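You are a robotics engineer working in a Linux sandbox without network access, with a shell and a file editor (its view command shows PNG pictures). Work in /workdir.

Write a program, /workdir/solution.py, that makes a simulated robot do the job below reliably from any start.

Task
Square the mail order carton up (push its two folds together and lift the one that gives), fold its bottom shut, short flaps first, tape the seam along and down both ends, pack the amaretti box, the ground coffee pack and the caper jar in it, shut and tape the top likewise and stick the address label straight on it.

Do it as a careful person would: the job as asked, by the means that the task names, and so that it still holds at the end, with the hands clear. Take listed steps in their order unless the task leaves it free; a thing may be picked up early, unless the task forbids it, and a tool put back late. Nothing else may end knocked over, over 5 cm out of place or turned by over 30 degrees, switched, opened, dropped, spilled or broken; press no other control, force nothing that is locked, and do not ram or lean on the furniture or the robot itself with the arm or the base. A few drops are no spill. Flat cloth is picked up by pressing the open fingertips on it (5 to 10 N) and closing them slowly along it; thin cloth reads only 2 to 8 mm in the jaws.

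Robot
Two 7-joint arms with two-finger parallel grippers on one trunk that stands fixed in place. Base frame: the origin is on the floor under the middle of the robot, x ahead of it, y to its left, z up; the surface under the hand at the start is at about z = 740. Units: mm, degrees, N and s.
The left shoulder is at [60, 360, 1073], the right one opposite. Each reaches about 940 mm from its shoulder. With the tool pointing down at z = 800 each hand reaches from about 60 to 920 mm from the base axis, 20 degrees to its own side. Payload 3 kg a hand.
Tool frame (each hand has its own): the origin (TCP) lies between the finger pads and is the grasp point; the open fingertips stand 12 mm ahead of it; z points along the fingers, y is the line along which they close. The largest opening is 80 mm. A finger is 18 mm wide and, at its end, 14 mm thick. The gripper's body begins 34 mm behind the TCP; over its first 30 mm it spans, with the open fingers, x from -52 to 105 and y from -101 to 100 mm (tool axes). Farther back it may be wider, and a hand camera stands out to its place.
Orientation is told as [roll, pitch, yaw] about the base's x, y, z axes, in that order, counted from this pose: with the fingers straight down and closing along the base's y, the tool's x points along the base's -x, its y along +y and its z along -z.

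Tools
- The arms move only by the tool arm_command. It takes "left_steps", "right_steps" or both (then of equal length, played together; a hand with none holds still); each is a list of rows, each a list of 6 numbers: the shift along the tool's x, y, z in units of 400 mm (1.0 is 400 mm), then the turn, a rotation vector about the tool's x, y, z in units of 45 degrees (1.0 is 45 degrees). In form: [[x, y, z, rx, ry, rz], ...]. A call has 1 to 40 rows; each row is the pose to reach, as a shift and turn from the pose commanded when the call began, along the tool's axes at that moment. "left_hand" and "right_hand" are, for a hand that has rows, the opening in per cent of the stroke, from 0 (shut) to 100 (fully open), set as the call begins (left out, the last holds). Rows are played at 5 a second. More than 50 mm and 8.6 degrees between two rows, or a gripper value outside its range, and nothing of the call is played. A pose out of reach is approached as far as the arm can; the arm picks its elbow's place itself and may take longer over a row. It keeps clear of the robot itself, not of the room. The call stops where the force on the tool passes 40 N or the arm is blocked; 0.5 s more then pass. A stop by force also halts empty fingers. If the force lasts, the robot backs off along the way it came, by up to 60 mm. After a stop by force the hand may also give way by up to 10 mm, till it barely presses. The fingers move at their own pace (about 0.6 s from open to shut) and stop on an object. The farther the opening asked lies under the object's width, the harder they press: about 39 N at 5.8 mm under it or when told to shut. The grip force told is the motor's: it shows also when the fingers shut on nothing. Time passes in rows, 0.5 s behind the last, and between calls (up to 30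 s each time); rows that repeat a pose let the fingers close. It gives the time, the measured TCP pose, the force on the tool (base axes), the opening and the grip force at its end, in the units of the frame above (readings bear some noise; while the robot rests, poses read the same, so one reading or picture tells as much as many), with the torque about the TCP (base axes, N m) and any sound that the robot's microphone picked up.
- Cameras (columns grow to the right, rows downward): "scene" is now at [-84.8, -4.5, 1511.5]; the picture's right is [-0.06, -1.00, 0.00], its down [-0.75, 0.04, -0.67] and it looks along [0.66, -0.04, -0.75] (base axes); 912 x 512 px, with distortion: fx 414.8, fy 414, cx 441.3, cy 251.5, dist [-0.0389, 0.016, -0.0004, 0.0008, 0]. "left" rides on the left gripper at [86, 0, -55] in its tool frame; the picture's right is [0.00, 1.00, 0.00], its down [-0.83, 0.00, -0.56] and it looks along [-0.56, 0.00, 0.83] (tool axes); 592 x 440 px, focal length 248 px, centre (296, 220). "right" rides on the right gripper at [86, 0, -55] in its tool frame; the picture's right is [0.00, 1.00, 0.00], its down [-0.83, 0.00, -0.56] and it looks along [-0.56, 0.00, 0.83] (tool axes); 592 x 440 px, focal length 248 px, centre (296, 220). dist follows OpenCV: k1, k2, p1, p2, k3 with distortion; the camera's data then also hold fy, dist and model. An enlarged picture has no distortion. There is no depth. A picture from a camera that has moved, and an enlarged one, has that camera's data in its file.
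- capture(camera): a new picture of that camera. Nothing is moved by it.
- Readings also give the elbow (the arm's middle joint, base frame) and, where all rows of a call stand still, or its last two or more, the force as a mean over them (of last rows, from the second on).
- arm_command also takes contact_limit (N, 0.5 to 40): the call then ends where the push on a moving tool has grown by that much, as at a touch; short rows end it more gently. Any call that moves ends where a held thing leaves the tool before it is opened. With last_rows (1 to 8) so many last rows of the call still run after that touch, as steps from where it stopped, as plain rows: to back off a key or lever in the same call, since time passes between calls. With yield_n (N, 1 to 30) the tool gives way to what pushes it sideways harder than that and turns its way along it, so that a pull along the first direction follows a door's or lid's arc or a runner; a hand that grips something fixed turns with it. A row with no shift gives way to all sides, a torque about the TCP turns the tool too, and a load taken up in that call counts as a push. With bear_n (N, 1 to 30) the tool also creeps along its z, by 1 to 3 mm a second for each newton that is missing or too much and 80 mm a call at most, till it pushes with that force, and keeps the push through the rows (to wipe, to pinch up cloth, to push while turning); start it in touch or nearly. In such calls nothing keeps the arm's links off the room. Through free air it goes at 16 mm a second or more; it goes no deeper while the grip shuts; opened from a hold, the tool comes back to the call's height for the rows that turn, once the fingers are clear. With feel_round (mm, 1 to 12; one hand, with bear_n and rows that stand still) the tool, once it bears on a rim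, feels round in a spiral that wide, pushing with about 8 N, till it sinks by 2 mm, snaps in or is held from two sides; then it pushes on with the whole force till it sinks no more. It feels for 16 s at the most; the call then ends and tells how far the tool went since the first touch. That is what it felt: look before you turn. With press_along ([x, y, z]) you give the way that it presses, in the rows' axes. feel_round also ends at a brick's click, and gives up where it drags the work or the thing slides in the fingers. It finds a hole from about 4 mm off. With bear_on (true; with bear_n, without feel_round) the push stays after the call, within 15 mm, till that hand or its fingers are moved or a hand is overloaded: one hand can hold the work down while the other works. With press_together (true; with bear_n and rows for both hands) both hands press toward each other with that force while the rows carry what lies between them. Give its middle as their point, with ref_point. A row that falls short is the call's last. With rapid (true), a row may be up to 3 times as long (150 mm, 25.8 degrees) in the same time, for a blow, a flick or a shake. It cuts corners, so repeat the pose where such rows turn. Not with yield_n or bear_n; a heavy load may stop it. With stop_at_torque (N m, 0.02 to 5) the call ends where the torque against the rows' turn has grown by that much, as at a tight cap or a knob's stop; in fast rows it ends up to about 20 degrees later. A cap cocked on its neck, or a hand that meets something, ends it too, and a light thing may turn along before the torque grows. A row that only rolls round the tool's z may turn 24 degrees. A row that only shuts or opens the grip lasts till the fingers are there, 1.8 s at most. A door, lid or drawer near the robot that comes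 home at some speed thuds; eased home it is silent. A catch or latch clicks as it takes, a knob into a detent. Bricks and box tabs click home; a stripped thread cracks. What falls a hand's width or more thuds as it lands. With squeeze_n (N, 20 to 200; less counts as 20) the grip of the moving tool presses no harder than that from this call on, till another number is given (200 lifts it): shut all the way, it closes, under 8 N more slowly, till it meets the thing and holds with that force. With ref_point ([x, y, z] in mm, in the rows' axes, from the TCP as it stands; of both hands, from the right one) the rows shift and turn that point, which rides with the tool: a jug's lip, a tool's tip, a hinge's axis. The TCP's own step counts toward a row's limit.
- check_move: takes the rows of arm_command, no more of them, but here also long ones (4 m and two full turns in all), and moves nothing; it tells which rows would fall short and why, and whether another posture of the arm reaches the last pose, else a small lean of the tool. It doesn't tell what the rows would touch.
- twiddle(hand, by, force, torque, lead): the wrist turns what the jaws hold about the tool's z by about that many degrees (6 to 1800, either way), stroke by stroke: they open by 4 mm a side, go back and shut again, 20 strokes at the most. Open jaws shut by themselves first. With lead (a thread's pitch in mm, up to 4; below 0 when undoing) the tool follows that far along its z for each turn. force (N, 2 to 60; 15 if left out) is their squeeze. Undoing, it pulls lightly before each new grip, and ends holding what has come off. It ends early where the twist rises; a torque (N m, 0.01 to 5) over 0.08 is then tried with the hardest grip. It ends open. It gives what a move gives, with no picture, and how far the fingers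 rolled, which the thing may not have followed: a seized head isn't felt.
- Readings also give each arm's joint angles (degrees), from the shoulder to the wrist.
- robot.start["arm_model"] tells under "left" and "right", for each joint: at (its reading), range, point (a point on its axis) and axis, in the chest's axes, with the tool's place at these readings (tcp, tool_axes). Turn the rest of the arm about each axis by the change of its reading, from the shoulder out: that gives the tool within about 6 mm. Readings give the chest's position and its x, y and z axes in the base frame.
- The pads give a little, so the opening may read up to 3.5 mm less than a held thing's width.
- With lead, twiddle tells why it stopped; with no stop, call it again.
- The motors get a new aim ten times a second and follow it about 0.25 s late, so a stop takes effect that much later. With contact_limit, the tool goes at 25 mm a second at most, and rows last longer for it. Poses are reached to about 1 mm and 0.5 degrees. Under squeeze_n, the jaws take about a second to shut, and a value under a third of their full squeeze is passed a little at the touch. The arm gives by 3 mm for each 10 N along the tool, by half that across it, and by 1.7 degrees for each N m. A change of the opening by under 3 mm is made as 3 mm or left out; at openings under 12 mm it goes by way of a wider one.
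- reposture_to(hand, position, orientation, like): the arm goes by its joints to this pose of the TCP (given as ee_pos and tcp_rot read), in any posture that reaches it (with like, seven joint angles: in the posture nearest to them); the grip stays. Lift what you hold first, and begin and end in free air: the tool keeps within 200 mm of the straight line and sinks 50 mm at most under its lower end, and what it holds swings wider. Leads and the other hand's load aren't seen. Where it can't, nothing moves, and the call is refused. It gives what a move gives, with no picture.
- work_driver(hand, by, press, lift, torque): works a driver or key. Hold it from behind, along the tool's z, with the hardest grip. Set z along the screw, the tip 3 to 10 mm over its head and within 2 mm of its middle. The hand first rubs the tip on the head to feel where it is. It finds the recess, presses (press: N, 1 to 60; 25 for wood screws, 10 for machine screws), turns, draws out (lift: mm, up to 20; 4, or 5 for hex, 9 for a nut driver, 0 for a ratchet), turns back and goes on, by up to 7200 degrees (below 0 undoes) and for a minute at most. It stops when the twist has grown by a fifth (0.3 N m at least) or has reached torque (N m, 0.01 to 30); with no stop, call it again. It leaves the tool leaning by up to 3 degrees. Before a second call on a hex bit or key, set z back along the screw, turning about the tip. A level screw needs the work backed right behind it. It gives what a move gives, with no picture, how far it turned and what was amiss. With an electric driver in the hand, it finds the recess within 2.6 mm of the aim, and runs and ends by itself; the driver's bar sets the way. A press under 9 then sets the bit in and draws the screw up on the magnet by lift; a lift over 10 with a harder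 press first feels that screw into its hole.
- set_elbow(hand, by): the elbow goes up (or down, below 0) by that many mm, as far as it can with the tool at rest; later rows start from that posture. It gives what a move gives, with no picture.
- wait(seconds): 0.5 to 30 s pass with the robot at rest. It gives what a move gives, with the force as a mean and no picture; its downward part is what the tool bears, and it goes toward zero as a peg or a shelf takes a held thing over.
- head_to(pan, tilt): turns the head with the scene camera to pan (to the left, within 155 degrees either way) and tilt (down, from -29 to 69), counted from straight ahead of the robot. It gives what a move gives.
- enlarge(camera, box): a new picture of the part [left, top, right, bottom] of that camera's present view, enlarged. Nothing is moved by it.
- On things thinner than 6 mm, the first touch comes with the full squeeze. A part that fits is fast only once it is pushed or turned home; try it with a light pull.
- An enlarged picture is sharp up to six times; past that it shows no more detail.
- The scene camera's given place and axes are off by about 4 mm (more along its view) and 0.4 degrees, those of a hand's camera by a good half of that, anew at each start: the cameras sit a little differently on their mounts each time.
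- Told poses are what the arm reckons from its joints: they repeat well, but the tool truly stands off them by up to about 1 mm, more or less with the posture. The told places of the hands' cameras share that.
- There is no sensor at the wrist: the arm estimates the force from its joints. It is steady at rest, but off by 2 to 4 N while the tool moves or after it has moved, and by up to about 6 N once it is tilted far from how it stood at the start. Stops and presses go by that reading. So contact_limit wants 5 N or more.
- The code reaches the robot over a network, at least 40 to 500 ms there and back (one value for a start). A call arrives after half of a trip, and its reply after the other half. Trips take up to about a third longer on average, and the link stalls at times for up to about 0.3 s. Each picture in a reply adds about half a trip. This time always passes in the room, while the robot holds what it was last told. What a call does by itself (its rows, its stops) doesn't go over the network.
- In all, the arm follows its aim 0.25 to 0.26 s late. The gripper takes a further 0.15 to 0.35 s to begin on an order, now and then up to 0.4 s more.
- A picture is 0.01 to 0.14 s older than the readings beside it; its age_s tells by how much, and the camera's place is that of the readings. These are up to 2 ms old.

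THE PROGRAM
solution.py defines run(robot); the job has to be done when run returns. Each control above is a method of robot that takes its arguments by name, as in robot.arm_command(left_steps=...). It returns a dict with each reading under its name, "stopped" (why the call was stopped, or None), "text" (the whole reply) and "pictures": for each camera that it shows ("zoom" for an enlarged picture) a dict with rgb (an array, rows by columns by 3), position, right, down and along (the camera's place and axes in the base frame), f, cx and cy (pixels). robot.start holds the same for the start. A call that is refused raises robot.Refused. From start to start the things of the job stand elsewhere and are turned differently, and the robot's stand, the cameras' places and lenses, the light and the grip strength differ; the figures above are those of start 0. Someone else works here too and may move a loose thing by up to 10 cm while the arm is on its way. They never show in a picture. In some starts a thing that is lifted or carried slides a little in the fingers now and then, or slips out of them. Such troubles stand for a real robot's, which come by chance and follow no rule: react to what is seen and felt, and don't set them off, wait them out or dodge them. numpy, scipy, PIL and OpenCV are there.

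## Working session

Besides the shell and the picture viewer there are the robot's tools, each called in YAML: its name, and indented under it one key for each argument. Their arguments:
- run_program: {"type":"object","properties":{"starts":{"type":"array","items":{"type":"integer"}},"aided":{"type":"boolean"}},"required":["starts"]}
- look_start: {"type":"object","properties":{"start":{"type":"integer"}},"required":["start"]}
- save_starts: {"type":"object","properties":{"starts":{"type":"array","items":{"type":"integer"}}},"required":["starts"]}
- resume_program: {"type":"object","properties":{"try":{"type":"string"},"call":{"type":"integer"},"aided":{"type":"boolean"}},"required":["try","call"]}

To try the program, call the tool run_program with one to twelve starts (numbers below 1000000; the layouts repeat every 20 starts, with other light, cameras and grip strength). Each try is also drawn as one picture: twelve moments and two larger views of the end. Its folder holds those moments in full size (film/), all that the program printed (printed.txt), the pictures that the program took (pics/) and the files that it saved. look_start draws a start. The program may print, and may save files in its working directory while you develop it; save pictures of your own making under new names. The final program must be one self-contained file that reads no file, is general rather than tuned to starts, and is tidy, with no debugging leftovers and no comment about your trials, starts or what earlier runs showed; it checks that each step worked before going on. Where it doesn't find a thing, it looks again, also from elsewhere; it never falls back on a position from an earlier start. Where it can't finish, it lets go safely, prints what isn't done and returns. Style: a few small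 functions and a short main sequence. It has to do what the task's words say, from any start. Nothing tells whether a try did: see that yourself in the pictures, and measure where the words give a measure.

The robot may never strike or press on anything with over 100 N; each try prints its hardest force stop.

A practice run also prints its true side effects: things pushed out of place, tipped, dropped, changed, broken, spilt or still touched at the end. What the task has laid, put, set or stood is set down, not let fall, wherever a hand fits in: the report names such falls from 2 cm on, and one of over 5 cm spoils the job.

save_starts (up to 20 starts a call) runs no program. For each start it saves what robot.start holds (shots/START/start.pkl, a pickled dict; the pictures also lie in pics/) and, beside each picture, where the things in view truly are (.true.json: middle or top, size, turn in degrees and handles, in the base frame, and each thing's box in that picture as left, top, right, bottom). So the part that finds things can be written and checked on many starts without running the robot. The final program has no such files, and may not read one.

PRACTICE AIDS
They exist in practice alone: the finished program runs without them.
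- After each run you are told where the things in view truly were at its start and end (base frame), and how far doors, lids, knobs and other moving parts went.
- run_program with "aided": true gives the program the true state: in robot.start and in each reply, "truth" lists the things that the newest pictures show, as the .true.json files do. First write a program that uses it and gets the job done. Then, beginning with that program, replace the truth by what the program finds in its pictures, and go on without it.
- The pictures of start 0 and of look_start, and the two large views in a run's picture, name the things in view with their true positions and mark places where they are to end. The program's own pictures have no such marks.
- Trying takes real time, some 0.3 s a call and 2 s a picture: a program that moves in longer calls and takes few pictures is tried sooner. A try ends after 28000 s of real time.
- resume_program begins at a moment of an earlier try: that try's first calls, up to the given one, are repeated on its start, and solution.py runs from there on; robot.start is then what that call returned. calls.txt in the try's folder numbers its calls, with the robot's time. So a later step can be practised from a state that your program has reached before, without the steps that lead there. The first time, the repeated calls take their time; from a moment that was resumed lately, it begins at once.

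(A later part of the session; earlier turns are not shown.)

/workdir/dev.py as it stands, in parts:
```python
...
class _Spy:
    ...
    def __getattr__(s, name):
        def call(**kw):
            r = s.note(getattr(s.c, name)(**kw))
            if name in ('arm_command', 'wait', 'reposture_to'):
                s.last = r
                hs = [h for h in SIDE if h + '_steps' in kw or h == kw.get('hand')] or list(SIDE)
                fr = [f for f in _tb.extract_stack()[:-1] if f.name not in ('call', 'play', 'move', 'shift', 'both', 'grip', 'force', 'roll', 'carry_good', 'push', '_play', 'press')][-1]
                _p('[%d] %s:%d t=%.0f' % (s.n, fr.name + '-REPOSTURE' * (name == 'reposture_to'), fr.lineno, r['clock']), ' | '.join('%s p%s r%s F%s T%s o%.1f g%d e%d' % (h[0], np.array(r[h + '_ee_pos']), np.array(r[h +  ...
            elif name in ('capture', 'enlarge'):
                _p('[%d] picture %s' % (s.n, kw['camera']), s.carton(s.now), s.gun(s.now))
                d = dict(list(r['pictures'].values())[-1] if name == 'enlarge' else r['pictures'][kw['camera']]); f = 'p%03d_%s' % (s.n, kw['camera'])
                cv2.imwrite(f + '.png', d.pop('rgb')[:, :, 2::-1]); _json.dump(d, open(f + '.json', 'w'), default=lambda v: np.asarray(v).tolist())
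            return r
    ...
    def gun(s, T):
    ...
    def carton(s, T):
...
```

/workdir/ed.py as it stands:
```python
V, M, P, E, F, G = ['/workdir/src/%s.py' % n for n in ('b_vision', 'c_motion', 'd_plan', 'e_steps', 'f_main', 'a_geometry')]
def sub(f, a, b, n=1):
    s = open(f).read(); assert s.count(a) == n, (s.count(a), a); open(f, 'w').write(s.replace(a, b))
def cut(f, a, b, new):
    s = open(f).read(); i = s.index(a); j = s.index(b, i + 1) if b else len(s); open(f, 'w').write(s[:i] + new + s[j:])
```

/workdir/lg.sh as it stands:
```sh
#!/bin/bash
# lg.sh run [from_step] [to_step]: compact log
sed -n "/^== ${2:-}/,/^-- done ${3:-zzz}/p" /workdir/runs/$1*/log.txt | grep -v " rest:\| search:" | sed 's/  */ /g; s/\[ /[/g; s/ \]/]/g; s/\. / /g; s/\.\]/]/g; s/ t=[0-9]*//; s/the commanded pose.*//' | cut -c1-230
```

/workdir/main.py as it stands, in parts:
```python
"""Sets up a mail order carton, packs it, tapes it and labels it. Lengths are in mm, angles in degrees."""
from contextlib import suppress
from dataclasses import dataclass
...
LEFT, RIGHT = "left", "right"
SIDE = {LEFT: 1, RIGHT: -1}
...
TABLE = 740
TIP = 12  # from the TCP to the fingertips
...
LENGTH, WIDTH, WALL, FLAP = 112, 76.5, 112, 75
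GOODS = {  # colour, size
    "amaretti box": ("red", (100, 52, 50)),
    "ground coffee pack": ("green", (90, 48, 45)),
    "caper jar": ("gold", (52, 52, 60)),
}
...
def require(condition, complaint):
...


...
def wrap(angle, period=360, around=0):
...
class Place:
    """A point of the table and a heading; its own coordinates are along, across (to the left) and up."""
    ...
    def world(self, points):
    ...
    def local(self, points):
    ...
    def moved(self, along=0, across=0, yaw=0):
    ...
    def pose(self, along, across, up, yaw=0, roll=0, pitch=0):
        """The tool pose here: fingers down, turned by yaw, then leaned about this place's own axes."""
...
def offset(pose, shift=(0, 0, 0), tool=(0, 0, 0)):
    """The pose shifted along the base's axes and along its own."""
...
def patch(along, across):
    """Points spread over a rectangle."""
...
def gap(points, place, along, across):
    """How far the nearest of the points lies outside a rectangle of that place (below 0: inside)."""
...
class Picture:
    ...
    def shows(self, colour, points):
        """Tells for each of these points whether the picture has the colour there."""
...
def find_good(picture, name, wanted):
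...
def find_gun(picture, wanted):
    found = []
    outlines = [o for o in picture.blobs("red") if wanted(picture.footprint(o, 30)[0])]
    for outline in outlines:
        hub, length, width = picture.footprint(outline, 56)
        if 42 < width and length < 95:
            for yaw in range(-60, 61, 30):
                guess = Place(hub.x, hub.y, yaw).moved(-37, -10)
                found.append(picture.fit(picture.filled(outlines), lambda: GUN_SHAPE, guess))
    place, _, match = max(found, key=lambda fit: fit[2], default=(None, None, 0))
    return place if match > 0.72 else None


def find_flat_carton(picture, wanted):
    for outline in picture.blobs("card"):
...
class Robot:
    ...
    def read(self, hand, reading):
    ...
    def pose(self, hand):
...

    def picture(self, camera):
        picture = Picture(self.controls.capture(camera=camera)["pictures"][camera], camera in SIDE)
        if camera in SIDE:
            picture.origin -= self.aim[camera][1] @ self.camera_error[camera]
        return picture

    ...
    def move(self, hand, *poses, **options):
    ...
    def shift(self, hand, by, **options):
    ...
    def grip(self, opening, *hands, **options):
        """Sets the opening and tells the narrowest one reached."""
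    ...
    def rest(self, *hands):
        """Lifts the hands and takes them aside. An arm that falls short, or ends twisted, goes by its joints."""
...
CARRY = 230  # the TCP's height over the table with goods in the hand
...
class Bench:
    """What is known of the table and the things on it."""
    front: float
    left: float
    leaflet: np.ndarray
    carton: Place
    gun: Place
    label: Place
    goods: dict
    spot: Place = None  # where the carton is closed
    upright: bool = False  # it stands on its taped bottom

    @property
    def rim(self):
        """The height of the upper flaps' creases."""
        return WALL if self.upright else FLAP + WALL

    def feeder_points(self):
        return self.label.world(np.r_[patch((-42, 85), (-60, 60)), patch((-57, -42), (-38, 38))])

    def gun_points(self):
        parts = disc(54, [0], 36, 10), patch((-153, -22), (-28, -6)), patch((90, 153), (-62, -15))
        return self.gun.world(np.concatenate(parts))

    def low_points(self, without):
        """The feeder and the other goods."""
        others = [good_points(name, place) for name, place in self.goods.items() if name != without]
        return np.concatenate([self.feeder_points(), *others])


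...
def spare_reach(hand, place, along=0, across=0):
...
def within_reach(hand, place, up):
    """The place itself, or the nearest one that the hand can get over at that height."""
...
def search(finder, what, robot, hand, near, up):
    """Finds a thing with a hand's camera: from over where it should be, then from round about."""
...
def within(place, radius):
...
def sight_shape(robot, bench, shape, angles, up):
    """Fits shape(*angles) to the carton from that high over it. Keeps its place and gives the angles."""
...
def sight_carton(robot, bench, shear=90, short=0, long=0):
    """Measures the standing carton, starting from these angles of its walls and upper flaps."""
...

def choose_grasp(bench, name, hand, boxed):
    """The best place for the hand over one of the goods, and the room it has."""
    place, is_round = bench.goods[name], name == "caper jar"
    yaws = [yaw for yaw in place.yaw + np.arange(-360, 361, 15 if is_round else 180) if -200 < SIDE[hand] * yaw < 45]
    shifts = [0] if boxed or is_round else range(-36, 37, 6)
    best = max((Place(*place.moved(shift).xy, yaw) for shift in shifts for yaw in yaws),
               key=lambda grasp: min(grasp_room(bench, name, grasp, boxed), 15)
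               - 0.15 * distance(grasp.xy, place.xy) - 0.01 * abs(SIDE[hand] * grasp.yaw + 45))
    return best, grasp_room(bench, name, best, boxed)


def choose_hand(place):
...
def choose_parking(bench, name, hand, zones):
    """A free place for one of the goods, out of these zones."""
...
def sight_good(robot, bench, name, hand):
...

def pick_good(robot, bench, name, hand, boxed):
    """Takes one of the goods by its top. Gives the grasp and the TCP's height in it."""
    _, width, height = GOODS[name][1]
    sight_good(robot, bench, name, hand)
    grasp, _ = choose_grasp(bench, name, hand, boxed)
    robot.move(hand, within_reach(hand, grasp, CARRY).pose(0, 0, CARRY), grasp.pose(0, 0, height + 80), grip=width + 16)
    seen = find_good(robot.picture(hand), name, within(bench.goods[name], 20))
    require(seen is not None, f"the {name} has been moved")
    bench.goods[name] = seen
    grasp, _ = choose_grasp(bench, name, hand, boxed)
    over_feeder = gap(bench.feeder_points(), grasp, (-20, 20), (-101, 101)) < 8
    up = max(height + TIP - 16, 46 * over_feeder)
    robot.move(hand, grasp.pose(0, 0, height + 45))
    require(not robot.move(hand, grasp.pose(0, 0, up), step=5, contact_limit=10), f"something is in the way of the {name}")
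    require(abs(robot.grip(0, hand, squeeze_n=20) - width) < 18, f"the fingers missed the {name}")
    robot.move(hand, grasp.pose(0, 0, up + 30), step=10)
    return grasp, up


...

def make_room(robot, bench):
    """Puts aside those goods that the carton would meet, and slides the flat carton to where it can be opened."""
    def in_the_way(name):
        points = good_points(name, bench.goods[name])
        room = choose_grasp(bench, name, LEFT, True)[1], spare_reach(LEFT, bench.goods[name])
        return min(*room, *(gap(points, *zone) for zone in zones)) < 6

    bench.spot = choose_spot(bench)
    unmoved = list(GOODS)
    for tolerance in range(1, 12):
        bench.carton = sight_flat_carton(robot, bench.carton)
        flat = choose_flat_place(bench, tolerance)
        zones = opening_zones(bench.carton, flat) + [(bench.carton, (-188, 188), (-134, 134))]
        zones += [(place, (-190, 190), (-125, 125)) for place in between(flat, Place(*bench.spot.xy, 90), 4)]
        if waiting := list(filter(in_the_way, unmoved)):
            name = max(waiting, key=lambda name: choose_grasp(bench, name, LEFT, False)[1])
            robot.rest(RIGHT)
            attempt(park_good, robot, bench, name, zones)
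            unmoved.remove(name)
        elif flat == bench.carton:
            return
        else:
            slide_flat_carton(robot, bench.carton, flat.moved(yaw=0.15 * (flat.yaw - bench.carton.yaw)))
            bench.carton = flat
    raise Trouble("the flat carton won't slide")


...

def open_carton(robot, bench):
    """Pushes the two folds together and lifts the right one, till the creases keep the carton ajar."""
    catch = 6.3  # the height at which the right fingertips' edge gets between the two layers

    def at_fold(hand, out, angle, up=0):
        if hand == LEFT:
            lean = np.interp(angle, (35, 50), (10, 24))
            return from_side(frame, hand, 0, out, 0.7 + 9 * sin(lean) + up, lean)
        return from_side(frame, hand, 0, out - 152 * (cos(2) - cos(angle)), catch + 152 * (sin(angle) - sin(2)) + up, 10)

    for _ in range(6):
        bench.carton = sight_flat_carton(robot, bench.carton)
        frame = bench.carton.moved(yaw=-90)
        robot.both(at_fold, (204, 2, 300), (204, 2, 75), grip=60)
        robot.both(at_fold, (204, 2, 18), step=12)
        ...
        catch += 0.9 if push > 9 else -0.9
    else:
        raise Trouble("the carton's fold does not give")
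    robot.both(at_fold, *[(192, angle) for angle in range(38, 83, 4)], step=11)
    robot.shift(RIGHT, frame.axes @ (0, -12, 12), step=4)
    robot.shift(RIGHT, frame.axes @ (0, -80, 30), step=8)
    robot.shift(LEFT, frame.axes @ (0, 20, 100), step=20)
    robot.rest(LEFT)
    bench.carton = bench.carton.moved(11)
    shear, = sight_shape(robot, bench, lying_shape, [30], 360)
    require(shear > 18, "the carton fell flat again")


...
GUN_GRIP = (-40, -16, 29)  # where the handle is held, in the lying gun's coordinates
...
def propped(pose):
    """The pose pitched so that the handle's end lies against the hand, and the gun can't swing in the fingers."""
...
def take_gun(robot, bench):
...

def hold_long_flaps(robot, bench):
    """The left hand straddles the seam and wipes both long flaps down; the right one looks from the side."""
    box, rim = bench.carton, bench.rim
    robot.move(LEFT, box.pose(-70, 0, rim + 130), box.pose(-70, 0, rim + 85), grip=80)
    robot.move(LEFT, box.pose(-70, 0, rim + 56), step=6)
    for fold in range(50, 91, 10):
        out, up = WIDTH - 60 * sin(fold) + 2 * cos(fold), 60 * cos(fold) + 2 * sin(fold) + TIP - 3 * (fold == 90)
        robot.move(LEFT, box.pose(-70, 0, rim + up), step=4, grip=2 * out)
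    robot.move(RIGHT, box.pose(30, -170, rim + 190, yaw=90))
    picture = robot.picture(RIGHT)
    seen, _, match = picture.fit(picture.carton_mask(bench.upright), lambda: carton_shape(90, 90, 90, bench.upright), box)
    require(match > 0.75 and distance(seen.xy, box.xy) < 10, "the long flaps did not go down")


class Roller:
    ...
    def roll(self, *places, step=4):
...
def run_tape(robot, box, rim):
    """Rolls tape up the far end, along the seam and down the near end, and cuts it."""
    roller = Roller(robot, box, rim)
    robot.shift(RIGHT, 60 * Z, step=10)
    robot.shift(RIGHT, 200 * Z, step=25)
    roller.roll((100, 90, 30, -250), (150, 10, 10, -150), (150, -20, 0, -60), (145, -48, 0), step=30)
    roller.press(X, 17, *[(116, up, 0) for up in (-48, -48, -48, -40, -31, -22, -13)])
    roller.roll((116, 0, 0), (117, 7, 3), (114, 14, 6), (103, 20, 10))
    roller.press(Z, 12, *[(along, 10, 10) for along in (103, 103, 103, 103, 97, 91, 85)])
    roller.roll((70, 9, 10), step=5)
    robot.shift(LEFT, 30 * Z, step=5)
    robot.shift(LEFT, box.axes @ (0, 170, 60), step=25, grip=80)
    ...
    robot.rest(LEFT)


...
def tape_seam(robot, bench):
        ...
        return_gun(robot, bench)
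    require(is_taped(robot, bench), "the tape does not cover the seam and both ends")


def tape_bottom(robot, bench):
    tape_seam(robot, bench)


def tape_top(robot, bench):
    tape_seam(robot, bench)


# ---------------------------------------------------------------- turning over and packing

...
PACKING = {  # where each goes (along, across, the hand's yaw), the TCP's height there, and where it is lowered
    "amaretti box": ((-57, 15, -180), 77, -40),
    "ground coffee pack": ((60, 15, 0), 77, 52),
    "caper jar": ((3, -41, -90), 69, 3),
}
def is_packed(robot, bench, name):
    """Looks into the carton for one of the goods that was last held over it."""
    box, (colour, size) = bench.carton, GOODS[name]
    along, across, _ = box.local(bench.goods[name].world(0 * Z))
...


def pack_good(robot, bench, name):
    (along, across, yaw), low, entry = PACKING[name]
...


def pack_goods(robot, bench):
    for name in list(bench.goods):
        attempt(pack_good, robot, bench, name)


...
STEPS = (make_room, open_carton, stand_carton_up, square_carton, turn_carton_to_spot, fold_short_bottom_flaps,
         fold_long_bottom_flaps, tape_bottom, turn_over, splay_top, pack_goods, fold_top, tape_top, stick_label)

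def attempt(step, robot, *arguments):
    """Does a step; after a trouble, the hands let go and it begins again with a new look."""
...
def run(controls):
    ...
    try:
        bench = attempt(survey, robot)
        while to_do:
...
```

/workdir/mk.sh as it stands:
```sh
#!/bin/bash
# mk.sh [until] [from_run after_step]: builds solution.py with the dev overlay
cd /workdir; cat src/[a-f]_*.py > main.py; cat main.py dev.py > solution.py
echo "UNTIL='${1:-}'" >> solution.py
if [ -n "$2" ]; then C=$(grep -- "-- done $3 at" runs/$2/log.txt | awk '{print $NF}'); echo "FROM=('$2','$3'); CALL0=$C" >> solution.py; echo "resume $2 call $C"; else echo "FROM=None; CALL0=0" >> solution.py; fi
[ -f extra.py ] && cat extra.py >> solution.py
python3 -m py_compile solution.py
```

View /workdir/v/m.png

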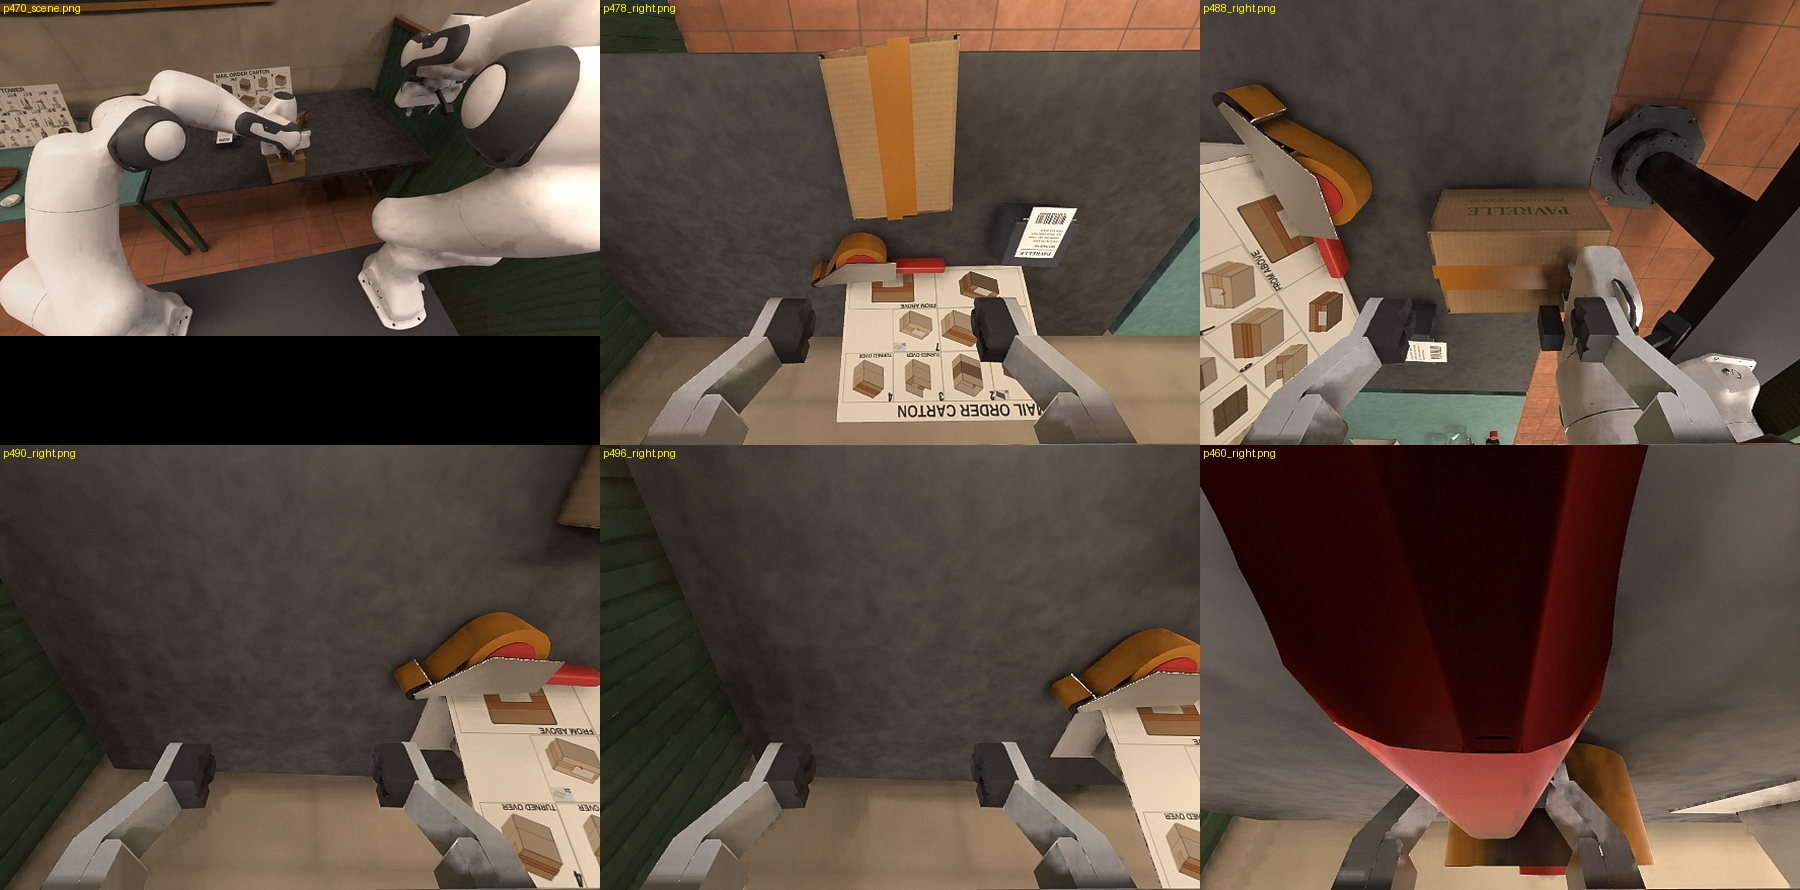

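```bash
cd /workdir; python3 - <<'E'
from ed import *
sub(G,"from contextlib import suppress","from contextlib import contextmanager, suppress")
cut(E,"def pick_good(","def make_room(",'''def pick_good(robot, bench, name, hand):
    """Takes one of the goods by its top. Gives the grasp and the TCP's height in it."""
    _, width, height = GOODS[name][1]
    grasp, _ = choose_grasp(bench, name, hand)
    robot.move(hand, within_reach(hand, grasp, CARRY).pose(0, 0, CARRY), grasp.pose(0, 0, height + 80), grip=width + 16)
    seen = find_good(robot.picture(hand), name, within(bench.goods[name], 20))
    require(seen is not None, f"the {name} has been moved")
    bench.goods[name] = seen
    grasp, _ = choose_grasp(bench, name, hand)
    over_feeder = gap(bench.feeder_points(), grasp, (-20, 20), (-101, 101)) < 8
    up = max(height + TIP - 16, 46 * over_feeder)
    robot.move(hand, grasp.pose(0, 0, height + 45))
    require(not robot.move(hand, grasp.pose(0, 0, up), step=5, contact_limit=10), f"something is in the way of the {name}")
    robot.grip(GOODS[name][2], hand, squeeze_n=20)
    require(robot.holds(hand), f"the fingers missed the {name}")
    return grasp, up


def set_down(robot, hand, place, up):
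    robot.move(hand, place.pose(0, 0, up + 15), step=30)
    robot.move(hand, place.pose(0, 0, up), step=4, contact_limit=8)
    robot.grip(robot.read(hand, "opening") + 12, hand)
    robot.shift(hand, 70 * Z, step=12)


@contextmanager
def carrying(robot, bench, name, hand, high):
    """Lifts one of the goods that high. After a trouble it is put back, or looked for under the hand if it slipped out."""
    grasp, up = pick_good(robot, bench, name, hand)
    lifted = within_reach(hand, grasp, high).pose(0, 0, high)
    try:
        robot.move(hand, grasp.pose(0, 0, up + 30), step=10)
        robot.move(hand, lifted, step=30)
        yield grasp, up
    except Trouble:
        if robot.holds(hand):
            robot.move(hand, offset(robot.aim[hand], (TABLE + high - robot.aim[hand][0][2]) * Z), lifted, step=20)
            set_down(robot, hand, grasp, up)
        else:
            bench.goods[name] = Place(*robot.aim[hand][0][:2])
        raise


def park_good(robot, bench, name, zones):
    hand, high = choose_hand(bench.goods[name]), CARRY if bench.upright else 140
    sight_good(robot, bench, name, hand)
    place = choose_parking(bench, name, hand, zones)
    with carrying(robot, bench, name, hand, high) as (grasp, up):
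        there = Place(place.x, place.y, SIDE[hand] * place.yaw).moved(-grasp.local(bench.goods[name].world(0 * Z))[0])
        robot.move(hand, within_reach(hand, there, high).pose(0, 0, high), step=30)
        set_down(robot, hand, there, up)
    bench.goods[name] = Place(place.x, place.y, wrap(place.yaw, 180))
    robot.rest(hand)


''')
sub(G,'''GOODS = {  # colour, size
    "amaretti box": ("red", (100, 52, 50)),
    "ground coffee pack": ("green", (90, 48, 45)),
    "caper jar": ("gold", (52, 52, 60)),''','''GOODS = {  # colour, size, and the opening to ask for a grip that leaves no dent
    "amaretti box": ("red", (100, 52, 50), 47.5),
    "ground coffee pack": ("green", (90, 48, 45), 41),
    "caper jar": ("gold", (52, 52, 60), 34),''')
sub(M,'''    def picture(self, camera):''','''    def holds(self, hand):
        return self.read(hand, "finger_force") > 2 and self.read(hand, "opening") > 15

    def picture(self, camera):''')
sub(P,'''def choose_grasp(bench, name, hand, boxed):
    """The best place for the hand over one of the goods, and the room it has."""
    place, is_round = bench.goods[name], name == "caper jar"''','''def choose_grasp(bench, name, hand, boxed=False):
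    """The best place for the hand over one of the goods, and the room it has."""
    place, is_round, boxed = bench.goods[name], name == "caper jar", boxed or bench.upright''')
sub(E,"choose_grasp(bench, name, LEFT, True)[1], spare_reach(LEFT, bench.goods[name])","choose_grasp(bench, name, LEFT, boxed=True)[1], spare_reach(LEFT, bench.goods[name])")
sub(E,"choose_grasp(bench, name, LEFT, False)[1]","choose_grasp(bench, name, LEFT)[1]")
sub(E,"box, (colour, size) = bench.carton, GOODS[name]","box, (colour, size, _) = bench.carton, GOODS[name]")
cut(E,"def pack_good(","def pack_goods(",'''def lower_into_carton(robot, bench, name):
    box, ((along, across, yaw), low, entry) = bench.carton, PACKING[name]
    with carrying(robot, bench, name, LEFT, CARRY):
        robot.move(LEFT, *[box.pose(entry, across + out, up, yaw) for out, up in ((150, CARRY), (0, CARRY), (0, 185))])
        robot.move(LEFT, box.pose(entry, across, 110, yaw), box.pose(along, across, 95, yaw),
                   box.pose(along, across, low, yaw), step=5, contact_limit=15)
        require(robot.aim[LEFT][0][2] < TABLE + low + 14, f"the {name} does not go into the carton")
    robot.grip(robot.read(LEFT, "opening") + 9, LEFT, bear_n=12)
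    bench.goods[name] = box.moved(along, across)
    robot.shift(LEFT, 60 * Z, step=12)


def pack_good(robot, bench, name):
    sight_carton(robot, bench, long=-52)
    robot.rest(RIGHT)
    if not is_packed(robot, bench, name):
        sight_good(robot, bench, name, choose_hand(bench.goods[name]))
        if min(choose_grasp(bench, name, LEFT)[1], spare_reach(LEFT, bench.goods[name])) < -5:
            park_good(robot, bench, name, [(bench.carton, (-130, 130), (-160, 160))])
            return pack_good(robot, bench, name)
        lower_into_carton(robot, bench, name)
        require(is_packed(robot, bench, name), f"the {name} is not in the carton")
    robot.rest(LEFT)
    del bench.goods[name]


''')
# opening
sub(E,'''def open_carton(robot, bench):
    """Pushes the two folds together and lifts the right one, till the creases keep the carton ajar."""
    catch''','''def sight_lying_carton(robot, bench):
    """Tells how far the carton's walls are up."""
    return sight_shape(robot, bench, lying_shape, [20], 360)[0]


def push_folds_together(robot, bench):
    """Pushes the two folds together and lifts the right one, till the walls stand."""
    catch''')
sub(E,'''    bench.carton = bench.carton.moved(11)
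    shear, = sight_shape(robot, bench, lying_shape, [30], 360)
    require(shear > 18, "the carton fell flat again")
''','''

def open_carton(robot, bench):
    if sight_lying_carton(robot, bench) < 18:
        push_folds_together(robot, bench)
    require(sight_lying_carton(robot, bench) > 18, "the carton fell flat again")
''')
sub(E,'''    shear, = sight_shape(robot, bench, lying_shape, [30], 360)
    lying, standing''','''    shear = sight_lying_carton(robot, bench)
    lying, standing''')
E
grep -n "bench.gun\|take_gun\|return_gun\|find_gun" src/*.py
```

```text
src/b_vision.py:146:def find_gun(picture, wanted):
src/d_plan.py:123:        gun = find_gun(picture, lambda place: on_table(place) and place.y < carton.y)
src/d_plan.py:132:    feeder, gun = bench.feeder_points(), bench.gun_points()
src/d_plan.py:157:    fixed = np.concatenate([bench.feeder_points(), bench.gun_points(), bench.leaflet])
src/e_steps.py:329:def take_gun(robot, bench):
src/e_steps.py:331:        return find_gun(picture, within(bench.gun, 300))
src/e_steps.py:332:    bench.gun = search(finder, "tape gun", robot, RIGHT, bench.gun.moved(-40), 280)
src/e_steps.py:333:    grasp = propped(bench.gun.pose(*GUN_GRIP))
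src/e_steps.py:337:    handle = bench.gun.world(patch((-130, -90), (-20, -12)) + 37 * Z)
src/e_steps.py:341:def return_gun(robot, bench):
src/e_steps.py:342:    grasp = propped(bench.gun.pose(*GUN_GRIP))
src/e_steps.py:443:    take_gun(robot, bench)
src/e_steps.py:450:        return_gun(robot, bench)
```

```bash
cd /workdir; python3 - <<'E'
from ed import *
cut(E,"def pack_good(","def pack_goods(",'''def pack_good(robot, bench, name):
    if is_packed(robot, bench, name):
        return
    sight_good(robot, bench, name, choose_hand(bench.goods[name]))
    if min(choose_grasp(bench, name, LEFT)[1], spare_reach(LEFT, bench.goods[name])) < -5:
        park_good(robot, bench, name, [(bench.carton, (-130, 130), (-160, 160))])
    robot.rest(LEFT)
    sight_carton(robot, bench, long=-52)
    robot.rest(RIGHT)
    lower_into_carton(robot, bench, name)
    require(is_packed(robot, bench, name), f"the {name} is not in the carton")


''')
sub(E,'''    for name in list(bench.goods):
        attempt(pack_good, robot, bench, name)
''','''    robot.rest(RIGHT)
    for name in list(bench.goods):
        attempt(pack_good, robot, bench, name)
        del bench.goods[name]
    robot.rest(LEFT)
''')
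cut(E,"def take_gun(","def hold_long_flaps(",'''def take_gun(robot, bench):
    near = bench.dropped_gun or bench.gun
    place = search(lambda picture: find_gun(picture, within(near, 350)), "tape gun", robot, RIGHT, near.moved(-40), 280)
    if not bench.dropped_gun:
        bench.gun = place
    grasp = propped(place.pose(*GUN_GRIP))
    robot.move(RIGHT, offset(grasp, 180 * Z), offset(grasp, 60 * Z), grip=52)
    require(not robot.move(RIGHT, grasp, step=5, contact_limit=12), "something is in the way of the tape gun")
    require(abs(robot.grip(0, RIGHT, squeeze_n=200) - 22) < 4, "the fingers missed the tape gun's handle")
    handle = place.world(patch((-130, -90), (-20, -12)) + 37 * Z)
    require(robot.picture(RIGHT).shows("red", handle).mean() > 0.5, "the tape gun has been moved")


def return_gun(robot, bench):
    grasp = propped(bench.gun.pose(*GUN_GRIP))
    robot.move(RIGHT, offset(grasp, 250 * Z), offset(grasp, 30 * Z))
    robot.move(RIGHT, grasp, step=4, contact_limit=10)
    robot.grip(52, RIGHT)
    bench.dropped_gun = None
    robot.shift(RIGHT, 60 * Z, step=15)
    robot.rest(RIGHT)


@contextmanager
def using_gun(robot, bench):
    """Lifts the tape gun and lays it back, also after a trouble. If it slips out, it is looked for under the hand."""
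    take_gun(robot, bench)
    try:
        robot.shift(RIGHT, 60 * Z, step=10)
        robot.shift(RIGHT, 200 * Z, step=25)
        yield
        return_gun(robot, bench)
    except Trouble:
        if robot.holds(RIGHT):
            robot.shift(RIGHT, (0, -150, 120), step=20)
            return_gun(robot, bench)
        else:
            bench.dropped_gun = Place(*robot.aim[RIGHT][0][:2])
        raise


''')
sub(E,'''    robot.shift(RIGHT, 60 * Z, step=10)
    robot.shift(RIGHT, 200 * Z, step=25)
    roller.roll(''','''    roller.roll(''')
cut(E,'''    take_gun(robot, bench)
    try:
        run_tape(''','''    require(is_taped''','''    with using_gun(robot, bench):
        run_tape(robot, bench.carton, bench.rim)
''')
sub(E,'''def tape_bottom(robot, bench):
    tape_seam(robot, bench)


def tape_top(robot, bench):
    tape_seam(robot, bench)


''','')
sub(F,"tape_bottom, turn_over, splay_top, pack_goods, fold_top, tape_top, stick_label","tape_seam, turn_over, splay_top, pack_goods, fold_top, tape_seam, stick_label")
sub(P,"    upright: bool = False","    dropped_gun: Place = None  # where the gun slipped out of the hand\n    upright: bool = False")
sub(V,"for yaw in range(-60, 61, 30):","for yaw in range(-180, 180, 30):")
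sub(V,"    return place if match > 0.72 else None\n\n\ndef find_flat","    return Place(place.x, place.y, wrap(place.yaw)) if match > 0.72 else None\n\n\ndef find_flat")
open('dev.py','a').write('''def tape_bottom(robot, bench): tape_seam(robot, bench)
def tape_top(robot, bench): tape_seam(robot, bench)
STEPS = STEPS[:7] + (tape_bottom,) + STEPS[8:12] + (tape_top,) + STEPS[13:]
''')
s=open('dev.py').read().replace("bench = attempt(survey, robot)","bench = attempt(survey, robot)").replace("'carry_good', ","'carry_good', '__enter__', '__exit__', ")
open('dev.py','w').write(s)
E
./mk.sh; python3 -m pyflakes main.py 2>/dev/null; grep -n "boxed" main.py
```

```text
643:def grasp_room(bench, name, grasp, boxed):
644:    """The room for a hand at this grasp; boxed: with the open carton at its spot."""
647:    if boxed:
653:def choose_grasp(bench, name, hand, boxed=False):
655:    place, is_round, boxed = bench.goods[name], name == "caper jar", boxed or bench.upright
657:    shifts = [0] if boxed or is_round else range(-36, 37, 6)
659:               key=lambda grasp: min(grasp_room(bench, name, grasp, boxed), 15)
661:    return best, grasp_room(bench, name, best, boxed)
750:        room = choose_grasp(bench, name, LEFT, boxed=True)[1], spare_reach(LEFT, bench.goods[name])
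```

run_program:
  starts: [7,8,9,10]
  aided: true

```text
start 7: the program ran to its end; ended at 253 s after 102 calls; force stops 3, the hardest at 53 N; side effects: none; picture: runs/069_start7/film.png
truly, at the start (base frame, mm): mail order carton middle [644.0, -203.0, 742.0], turned -105.0 degrees; amaretti box middle [533.0, 12.0, 765.0], turned -36.0 degrees; mail order carton inside top [596.0, -191.0, 818.0], turned -105.0 degrees; ground coffee pack middle [675.0, 82.0, 762.0], turned -115.0 degrees; caper jar middle [771.0, 145.0, 770.0], turned -119.0 degrees; address label middle [791.0, -21.0, 815.0], turned -81.0 degrees; mail order carton back bottom flap middle [515.0, -324.0, 751.0], turned to 0.0 degrees (shut 90.0, open 0.0); mail order carton back wall middle [606.0, -348.0, 751.0], turned to 178.0 degrees (shut 90.0, open 0.0); mail order carton front bottom flap middle [553.0, -179.0, 742.0], turned to 0.0 degrees (shut 90.0, open 0.0); mail order carton left bottom flap middle [566.0, -146.0, 748.0], turned to 0.0 degrees (shut 90.0, open 0.0); mail order carton left wall middle [653.0, -169.0, 748.0], turned to 2.0 degrees (shut 90.0, open 0.0); mail order carton back top flap middle [696.0, -372.0, 751.0], turned to 0.0 degrees (shut 90.0, open 0.0); label feeder middle [816.0, -17.0, 777.0], turned -81.0 degrees; mail order carton front top flap middle [734.0, -227.0, 742.0], turned to 0.0 degrees (shut 90.0, open 0.0); mail order carton left top flap middle [740.0, -192.0, 748.0], turned to 0.0 degrees (shut 90.0, open 0.0)
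truly, at the end (base frame, mm): mail order carton middle [691.0, -172.0, 742.0], turned -105.0 degrees; amaretti box middle [730.0, 280.0, 765.0], turned 0.0 degrees; mail order carton inside top [643.0, -160.0, 818.0], turned -105.0 degrees; ground coffee pack middle [670.0, 130.0, 762.0], turned 0.0 degrees; caper jar middle [771.0, 145.0, 770.0], turned -119.0 degrees; address label middle [791.0, -21.0, 815.0], turned -82.0 degrees; mail order carton right bottom flap middle [557.0, -328.0, 744.0], turned to -0.0 degrees (shut 90.0, open 0.0)
truly, parts that move: mail order carton back bottom flap turns from 90 (shut) to 0 (open) degrees: 0 at the start, 0 to 0 on the way, 0 at the end; mail order carton back wall turns from 90 (shut) to 0 (open) degrees: 178 at the start, 178 to 178 on the way, 178 at the end; mail order carton front bottom flap turns from 90 (shut) to 0 (open) degrees: 0 at the start, 0 to 0 on the way, 0 at the end; mail order carton left bottom flap turns from 90 (shut) to 0 (open) degrees: 0 at the start, 0 to 0 on the way, 0 at the end; mail order carton left wall turns from 90 (shut) to 0 (open) degrees: 2 at the start, 2 to 2 on the way, 2 at the end; mail order carton back top flap turns from 90 (shut) to 0 (open) degrees: 0 at the start, 0 to 0.3 on the way, 0.3 at the end; mail order carton front top flap turns from 90 (shut) to 0 (open) degrees: 0 at the start, 0 to 0 on the way, 0 at the end; mail order carton left top flap turns from 90 (shut) to 0 (open) degrees: 0 at the start, -0.9 to 0 on the way, -0.8 at the end
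open_carton: the arm was stopped: stopped in row 4 (left hand): the force on the tool passed its limit at 48 N (the readings are from after the stop); the commanded pose is now the measured one
open_carton: the arm was stopped: stopped in row 20 (left hand): the force on the tool passed its limit at 52 N (the readings are from after the stop); the commanded pose is now the measured one
open_carton: the arm was stopped: stopped in row 4 (left hand): the force on the tool passed its limit at 53 N (the readings are from after the stop); the commanded pose is now the measured one
FAILED in open_carton call 101 Trouble(Trouble('the arm was stopped: stopped in row 4 (left hand): the force on the tool passed its limit at 53 N (the readings are from after the stop); the commanded pose is now the measured one'))
clock 252.5 real 187 s

start 8: the program ran to its end; ended at 455 s after 206 calls; force stops 0; side effects: none; picture: runs/069_start8/film.png
truly, at the start (base frame, mm): mail order carton middle [657.0, -198.0, 742.0], turned -85.0 degrees; amaretti box middle [659.0, 48.0, 765.0], turned -64.0 degrees; mail order carton inside top [607.0, -203.0, 818.0], turned -85.0 degrees; ground coffee pack middle [708.0, 192.0, 762.0], turned -97.0 degrees; caper jar middle [599.0, 250.0, 770.0], turned -39.0 degrees; address label middle [829.0, 116.0, 815.0], turned -104.0 degrees; mail order carton left bottom flap middle [564.0, -172.0, 748.0], turned to 0.0 degrees (shut 90.0, open 0.0); mail order carton front bottom flap middle [563.0, -207.0, 742.0], turned to 0.0 degrees (shut 90.0, open 0.0); mail order carton left wall middle [653.0, -163.0, 748.0], turned to 2.0 degrees (shut 90.0, open 0.0); mail order carton back bottom flap middle [577.0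, -356.0, 751.0], turned to 0.0 degrees (shut 90.0, open 0.0); mail order carton back wall middle [671.0, -347.0, 751.0], turned to 178.0 degrees (shut 90.0, open 0.0); label feeder middle [855.0, 110.0, 777.0], turned -104.0 degrees; mail order carton left top flap middle [743.0, -155.0, 748.0], turned to 0.0 degrees (shut 90.0, open 0.0); mail order carton front top flap middle [750.0, -189.0, 742.0], turned to 0.0 degrees (shut 90.0, open 0.0); mail order carton back top flap middle [764.0, -339.0, 751.0], turned to 0.0 degrees (shut 90.0, open 0.0)
truly, at the end (base frame, mm): mail order carton middle [606.0, -34.0, 871.0], turned -175.0 degrees; amaretti box middle [699.0, 339.0, 765.0], turned 0.0 degrees; mail order carton inside top [613.0, -111.0, 921.0], turned -175.0 degrees; ground coffee pack middle [708.0, 192.0, 762.0], turned -97.0 degrees; caper jar middle [599.0, 250.0, 770.0], turned -39.0 degrees; address label middle [829.0, 116.0, 815.0], turned -104.0 degrees
truly, parts that move: mail order carton left bottom flap turns from 90 (shut) to 0 (open) degrees: 0 at the start, 0 to 172 on the way, 91.1 at the end; mail order carton front bottom flap turns from 90 (shut) to 0 (open) degrees: 0 at the start, -2.1 to 89.2 on the way, 52.6 at the end; mail order carton left wall turns from 90 (shut) to 0 (open) degrees: 2 at the start, 2 to 101.6 on the way, 87.4 at the end; mail order carton back bottom flap turns from 90 (shut) to 0 (open) degrees: 0 at the start, -16.8 to 89.3 on the way, 52.6 at the end; mail order carton back wall turns from 90 (shut) to 0 (open) degrees: 178 at the start, 78.4 to 178 on the way, 92.6 at the end; mail order carton left top flap turns from 90 (shut) to 0 (open) degrees: 0 at the start, -1.6 to 0 on the way, -1.3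 at the end; mail order carton front top flap turns from 90 (shut) to 0 (open) degrees: 0 at the start, 0 to 3.6 on the way, 1.5 at the end; mail order carton back top flap turns from 90 (shut) to 0 (open) degrees: 0 at the start, -0.6 to 1.9 on the way, 1.3 at the end
tape_bottom: the arm was stopped: stopped in row 28 (right hand): the held thing left the tool; the commanded pose is now the measured one
tape_bottom: the tape gun is not to be seen
tape_bottom: the tape gun is not to be seen
FAILED in tape_bottom call 205 Trouble(Trouble('the tape gun is not to be seen'))
clock 454.4 real 385 s

start 9: the program ran to its end; ended at 976 s after 450 calls; force stops 0; side effects: amaretti box was let fall 2 cm into its place; ground coffee pack was let fall 3 cm into its place; picture: runs/069_start9/film.png
truly, at the start (base frame, mm): mail order carton middle [560.0, -135.0, 742.0], turned -90.0 degrees; amaretti box middle [468.0, 77.0, 765.0], turned 88.0 degrees; mail order carton inside top [510.0, -135.0, 818.0], turned -90.0 degrees; ground coffee pack middle [444.0, 243.0, 762.0], turned -133.0 degrees; caper jar middle [576.0, 191.0, 770.0], turned 104.0 degrees; address label middle [665.0, 150.0, 815.0], turned -90.0 degrees; label feeder middle [691.0, 150.0, 777.0], turned -90.0 degrees; mail order carton back bottom flap middle [466.0, -285.0, 751.0], turned to 0.0 degrees (shut 90.0, open 0.0); mail order carton back wall middle [560.0, -285.0, 751.0], turned to 178.0 degrees (shut 90.0, open 0.0); mail order carton front bottom flap middle [466.0, -135.0, 742.0], turned to 0.0 degrees (shut 90.0, open 0.0); mail order carton left bottom flap middle [470.0, -100.0, 748.0], turned to 0.0 degrees (shut 90.0, open 0.0); mail order carton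 left wall middle [560.0, -100.0, 748.0], turned to 2.0 degrees (shut 90.0, open 0.0); mail order carton back top flap middle [654.0, -285.0, 751.0], turned to 0.0 degrees (shut 90.0, open 0.0); mail order carton front top flap middle [654.0, -135.0, 742.0], turned to 0.0 degrees (shut 90.0, open 0.0); mail order carton left top flap middle [650.0, -100.0, 748.0], turned to 0.0 degrees (shut 90.0, open 0.0)
truly, at the end (base frame, mm): mail order carton middle [540.0, -80.0, 797.0], turned 15.0 degrees; amaretti box middle [512.0, -151.0, 772.0], turned 15.0 degrees; mail order carton inside top [560.0, -154.0, 748.0], turned 15.0 degrees; ground coffee pack middle [616.0, -121.0, 770.0], turned 16.0 degrees; caper jar middle [584.0, -196.0, 773.0], turned 56.0 degrees; address label middle [572.0, -189.0, 855.0], turned -75.0 degrees; red tape gun middle [636.0, -561.0, 769.0], turned 10.0 degrees
truly, parts that move: mail order carton back bottom flap turns from 90 (shut) to 0 (open) degrees: 0 at the start, -12.9 to 90.3 on the way, 90 at the end; mail order carton back wall turns from 90 (shut) to 0 (open) degrees: 178 at the start, 45 to 178 on the way, 92.5 at the end; mail order carton front bottom flap turns from 90 (shut) to 0 (open) degrees: 0 at the start, -2.1 to 90.4 on the way, 90 at the end; mail order carton left bottom flap turns from 90 (shut) to 0 (open) degrees: 0 at the start, 0 to 172 on the way, 89.7 at the end; mail order carton left wall turns from 90 (shut) to 0 (open) degrees: 2 at the start, 2 to 135 on the way, 87.5 at the end; mail order carton back top flap turns from 90 (shut) to 0 (open) degrees: 0 at the start, -104.7 to 90.3 on the way, 90.2 at the end; mail order carton front top flap turns from 90 (shut) to 0 (open) degrees: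 0 at the start, -103.7 to 90.3 on the way, 90.2 at the end; mail order carton left top flap turns from 90 (shut) to 0 (open) degrees: 0 at the start, -1.9 to 104.6 on the way, 89.8 at the end
reached stick_label call 450
clock 975.9 real 1183 s

start 10: the program ran to its end; ended at 949 s after 431 calls; force stops 0; side effects: none; picture: runs/069_start10/film.png
truly, at the start (base frame, mm): mail order carton middle [491.0, -32.0, 742.0], turned -84.0 degrees; amaretti box middle [415.0, 194.0, 765.0], turned 180.0 degrees; mail order carton inside top [441.0, -37.0, 818.0], turned -84.0 degrees; ground coffee pack middle [561.0, 309.0, 762.0], turned -104.0 degrees; caper jar middle [517.0, 158.0, 770.0], turned -14.0 degrees; address label middle [673.0, 139.0, 815.0], turned -57.0 degrees; mail order carton back top flap middle [599.0, -172.0, 751.0], turned to 0.0 degrees (shut 90.0, open 0.0); mail order carton back wall middle [505.0, -181.0, 751.0], turned to 178.0 degrees (shut 90.0, open 0.0); mail order carton front top flap middle [584.0, -23.0, 742.0], turned to 0.0 degrees (shut 90.0, open 0.0); mail order carton left top flap middle [577.0, 11.0, 748.0], turned to 0.0 degrees (shut 90.0, open 0.0); mail order carton left wall middle [487.0, 3.0, 748.0], turned to 2.0 degrees (shut 90.0, open 0.0); mail order carton back bottom flap middle [412.0, -191.0, 751.0], turned to 0.0 degrees (shut 90.0, open 0.0); mail order carton front bottom flap middle [397.0, -41.0, 742.0], turned to 0.0 degrees (shut 90.0, open 0.0); mail order carton left bottom flap middle [398.0, -6.0, 748.0], turned to 0.0 degrees (shut 90.0, open 0.0); carton leaflet middle [815.0, -175.0, 873.0], turned -82.0 degrees; label feeder middle [694.0, 154.0, 777.0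], turned -57.0 degrees
truly, at the end (base frame, mm): mail order carton middle [506.0, -102.0, 871.0], turned -158.0 degrees; amaretti box middle [415.0, 194.0, 765.0], turned 180.0 degrees; mail order carton inside top [535.0, -173.0, 921.0], turned -158.0 degrees; ground coffee pack middle [561.0, 309.0, 762.0], turned -104.0 degrees; caper jar middle [517.0, 158.0, 770.0], turned -14.0 degrees; address label middle [673.0, 139.0, 815.0], turned -57.0 degrees; mail order carton right bottom flap middle [465.0, -203.0, 922.0], turned to 91.4 degrees (shut 90.0, open 0.0); mail order carton back bottom flap middle [544.0, -211.0, 927.0], turned to 90.3 degrees (shut 90.0, open 0.0); mail order carton back wall middle [559.0, -246.0, 871.0], turned to 92.5 degrees (shut 90.0, open 0.0); mail order carton right wall middle [429.0, -216.0, 871.0], turned to 87.5 degrees (shut 90.0, open 0.0); red tape gun middle [670.0, -537.0, 769.0], turned 8.0 degrees
truly, parts that move: mail order carton back top flap turns from 90 (shut) to 0 (open) degrees: 0 at the start, -0.8 to 2.2 on the way, 0.7 at the end; mail order carton back wall turns from 90 (shut) to 0 (open) degrees: 178 at the start, 45 to 178 on the way, 92.5 at the end; mail order carton front top flap turns from 90 (shut) to 0 (open) degrees: 0 at the start, 0 to 3.1 on the way, 1.6 at the end; mail order carton left top flap turns from 90 (shut) to 0 (open) degrees: 0 at the start, -1.6 to 0 on the way, -1.2 at the end; mail order carton left wall turns from 90 (shut) to 0 (open) degrees: 2 at the start, 2 to 135 on the way, 87.5 at the end; mail order carton back bottom flap turns from 90 (shut) to 0 (open) degrees: 0 at the start, -18.8 to 90.5 on the way, 90.3 at the end; mail order carton front bottom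 flap turns from 90 (shut) to 0 (open) degrees: 0 at the start, -2.2 to 90.5 on the way, 90.3 at the end; mail order carton left bottom flap turns from 90 (shut) to 0 (open) degrees: 0 at the start, 0 to 170 on the way, 90.2 at the end
tape_bottom: the tape does not cover the seam and both ends
tape_bottom: the tape does not cover the seam and both ends
tape_bottom: the tape does not cover the seam and both ends
FAILED in tape_bottom call 430 Trouble(Trouble('the tape does not cover the seam and both ends'))
clock 948.3 real 1129 s
```

```bash
cd /workdir; grep -B7 -A1 "held thing" runs/069_start8/log.txt | sed 's/  */ /g' | cut -c1-200 | head -14; ls runs/069_start8/*scene.png; ./lg.sh 069_start7 open_carton zzz | grep -v "let_go\|REPOS" | head -12 | cut -c1-200; grep "camera error" runs/069_start*/log.txt
```

```text
[135] take_gun:1016 t=306 r p[ 715.2 -641.7 768. ] r[ 0 -18 10] F[-0.1 -0.3 0.7] T[-1 14 1] o52.0 g0 e1211 
[136] take_gun:1017 t=309 r p[ 714.6 -641.9 767.9] r[ 0 -17 10] F[-0.1 -0.2 0.5] T[-14 15 6] o22.0 g34 e1211 
[137] picture right bbf=88 btf=0 bw=92 fbf=89 ftf=1 lbf=93 ltf=-1 lw=87 I[615.0, -111.0, 921.0] -175.0 
 shows red 1.00 (10)
[138] using_gun:1037 t=311 r p[ 714.9 -641.6 828. ] r[ 0 -18 10] F[ 0. 0.7 -4.4] T[-28 35 -9] o22.0 g35 e1246 
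[139] using_gun:1038 t=313 r p[ 714.6 -641.7 1027.1] r[ 0 -18 10] F[ 0.8 0.3 -4.9] T[-23 30 -13] o22.0 g35 e1324 
[140] run_tape:1101 t=320 r p[ 791.8 -191.6 1102.4] r[ 13 71 -72] F[-1.2 2.9 -3. ] T[ 6 6 -15] o0.0 g27 e1249 
!! TROUBLE <run_path>.Trouble: the arm was stopped: stopped in row 28 (right hand): the held thing left the tool; the commanded pose is now the measured one
[141] picture scene bbf=86 btf=1 bw=92 fbf=85 ftf=1 lbf=93 ltf=-1 lw=87 rbf=93 rtf=0 rw=87 C[ 612. -112.5 871. ] yaw 5.4 
runs/069_start8/p003_scene.png
runs/069_start8/p141_scene.png
runs/069_start8/p169_scene.png
runs/069_start8/p198_scene.png
runs/069_start8/p206_scene.png
== open_carton
[65] picture right bbf=0 btf=0 bw=178 fbf=0 ftf=0 lbf=0 ltf=0 lw=2 I[643.0, -160.0, 818.0] -105.0 
 saw carton (673.6 -241.6 75.0) [5.6] match 0.98
[67] picture right bbf=0 btf=0 bw=178 fbf=0 ftf=0 lbf=0 ltf=0 lw=2 I[643.0, -160.0, 818.0] -105.0 
 saw flat carton (673.0 -245.0 75.7) err 1.4 -0.6 0.7 match 0.98
[68] push_folds_together:803 l p[722.5 -47.3 829.7] r[0 -10 -104] F[-0.5 -0.7 -1.4] T[7 7 -11] o59.2 g0 e1169 | r p[623.3 -445.6 833.7] r[0 -10 76] F[2.1 -0.7 0.1] T[13 15 -3] o60.0 g0 e1324 
[69] push_folds_together:804 l p[726.9 -48.8 827.1] r[3 -10 -104] F[-1.5 1.5 2.6] T[-14 -5 -7] o60.1 g0 e1171 | r p[623.2 -445.4 808.2] r[0 -10 76] F[2.4 -0.1 -1] T[11 37 6] o60.0 g0 e1311 
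!! TROUBLE <run_path>.Trouble: the arm was stopped: stopped in row 4 (left hand): the force on the tool passed its limit at 48 N (the readings are from after the stop); 
[70] picture scene bbf=0 btf=0 bw=178 fbf=0 ftf=0 lbf=0 ltf=0 lw=2 I[643.0, -160.0, 818.0] -105.0 
[78] picture right bbf=0 btf=0 bw=178 fbf=0 ftf=0 lbf=0 ltf=0 lw=2 I[643.0, -160.0, 818.0] -105.0 
 saw carton (672.5 -242.0 75.1) [5.6] match 0.99
[80] picture right bbf=0 btf=0 bw=178 fbf=0 ftf=0 lbf=0 ltf=0 lw=2 I[643.0, -160.0, 818.0] -105.0 
runs/069_start10/log.txt:camera error [-0.9 -0.4  0. ] front 322.0 spot Place(x=525, y=-185, yaw=np.float64(18.0))
runs/069_start7/log.txt:camera error [ 1.4 -0.5  0. ] front 618.0 spot Place(x=655, y=-170, yaw=np.float64(0.0))
runs/069_start8/log.txt:camera error [ 3.6 -0.6  0. ] front 514.0 spot Place(x=615, y=-115, yaw=np.float64(4.166666666666667))
runs/069_start9/log.txt:camera error [ 1.2 -1.   0. ] front 374.0 spot Place(x=555, y=-170, yaw=np.float64(14.166666666666666))
```

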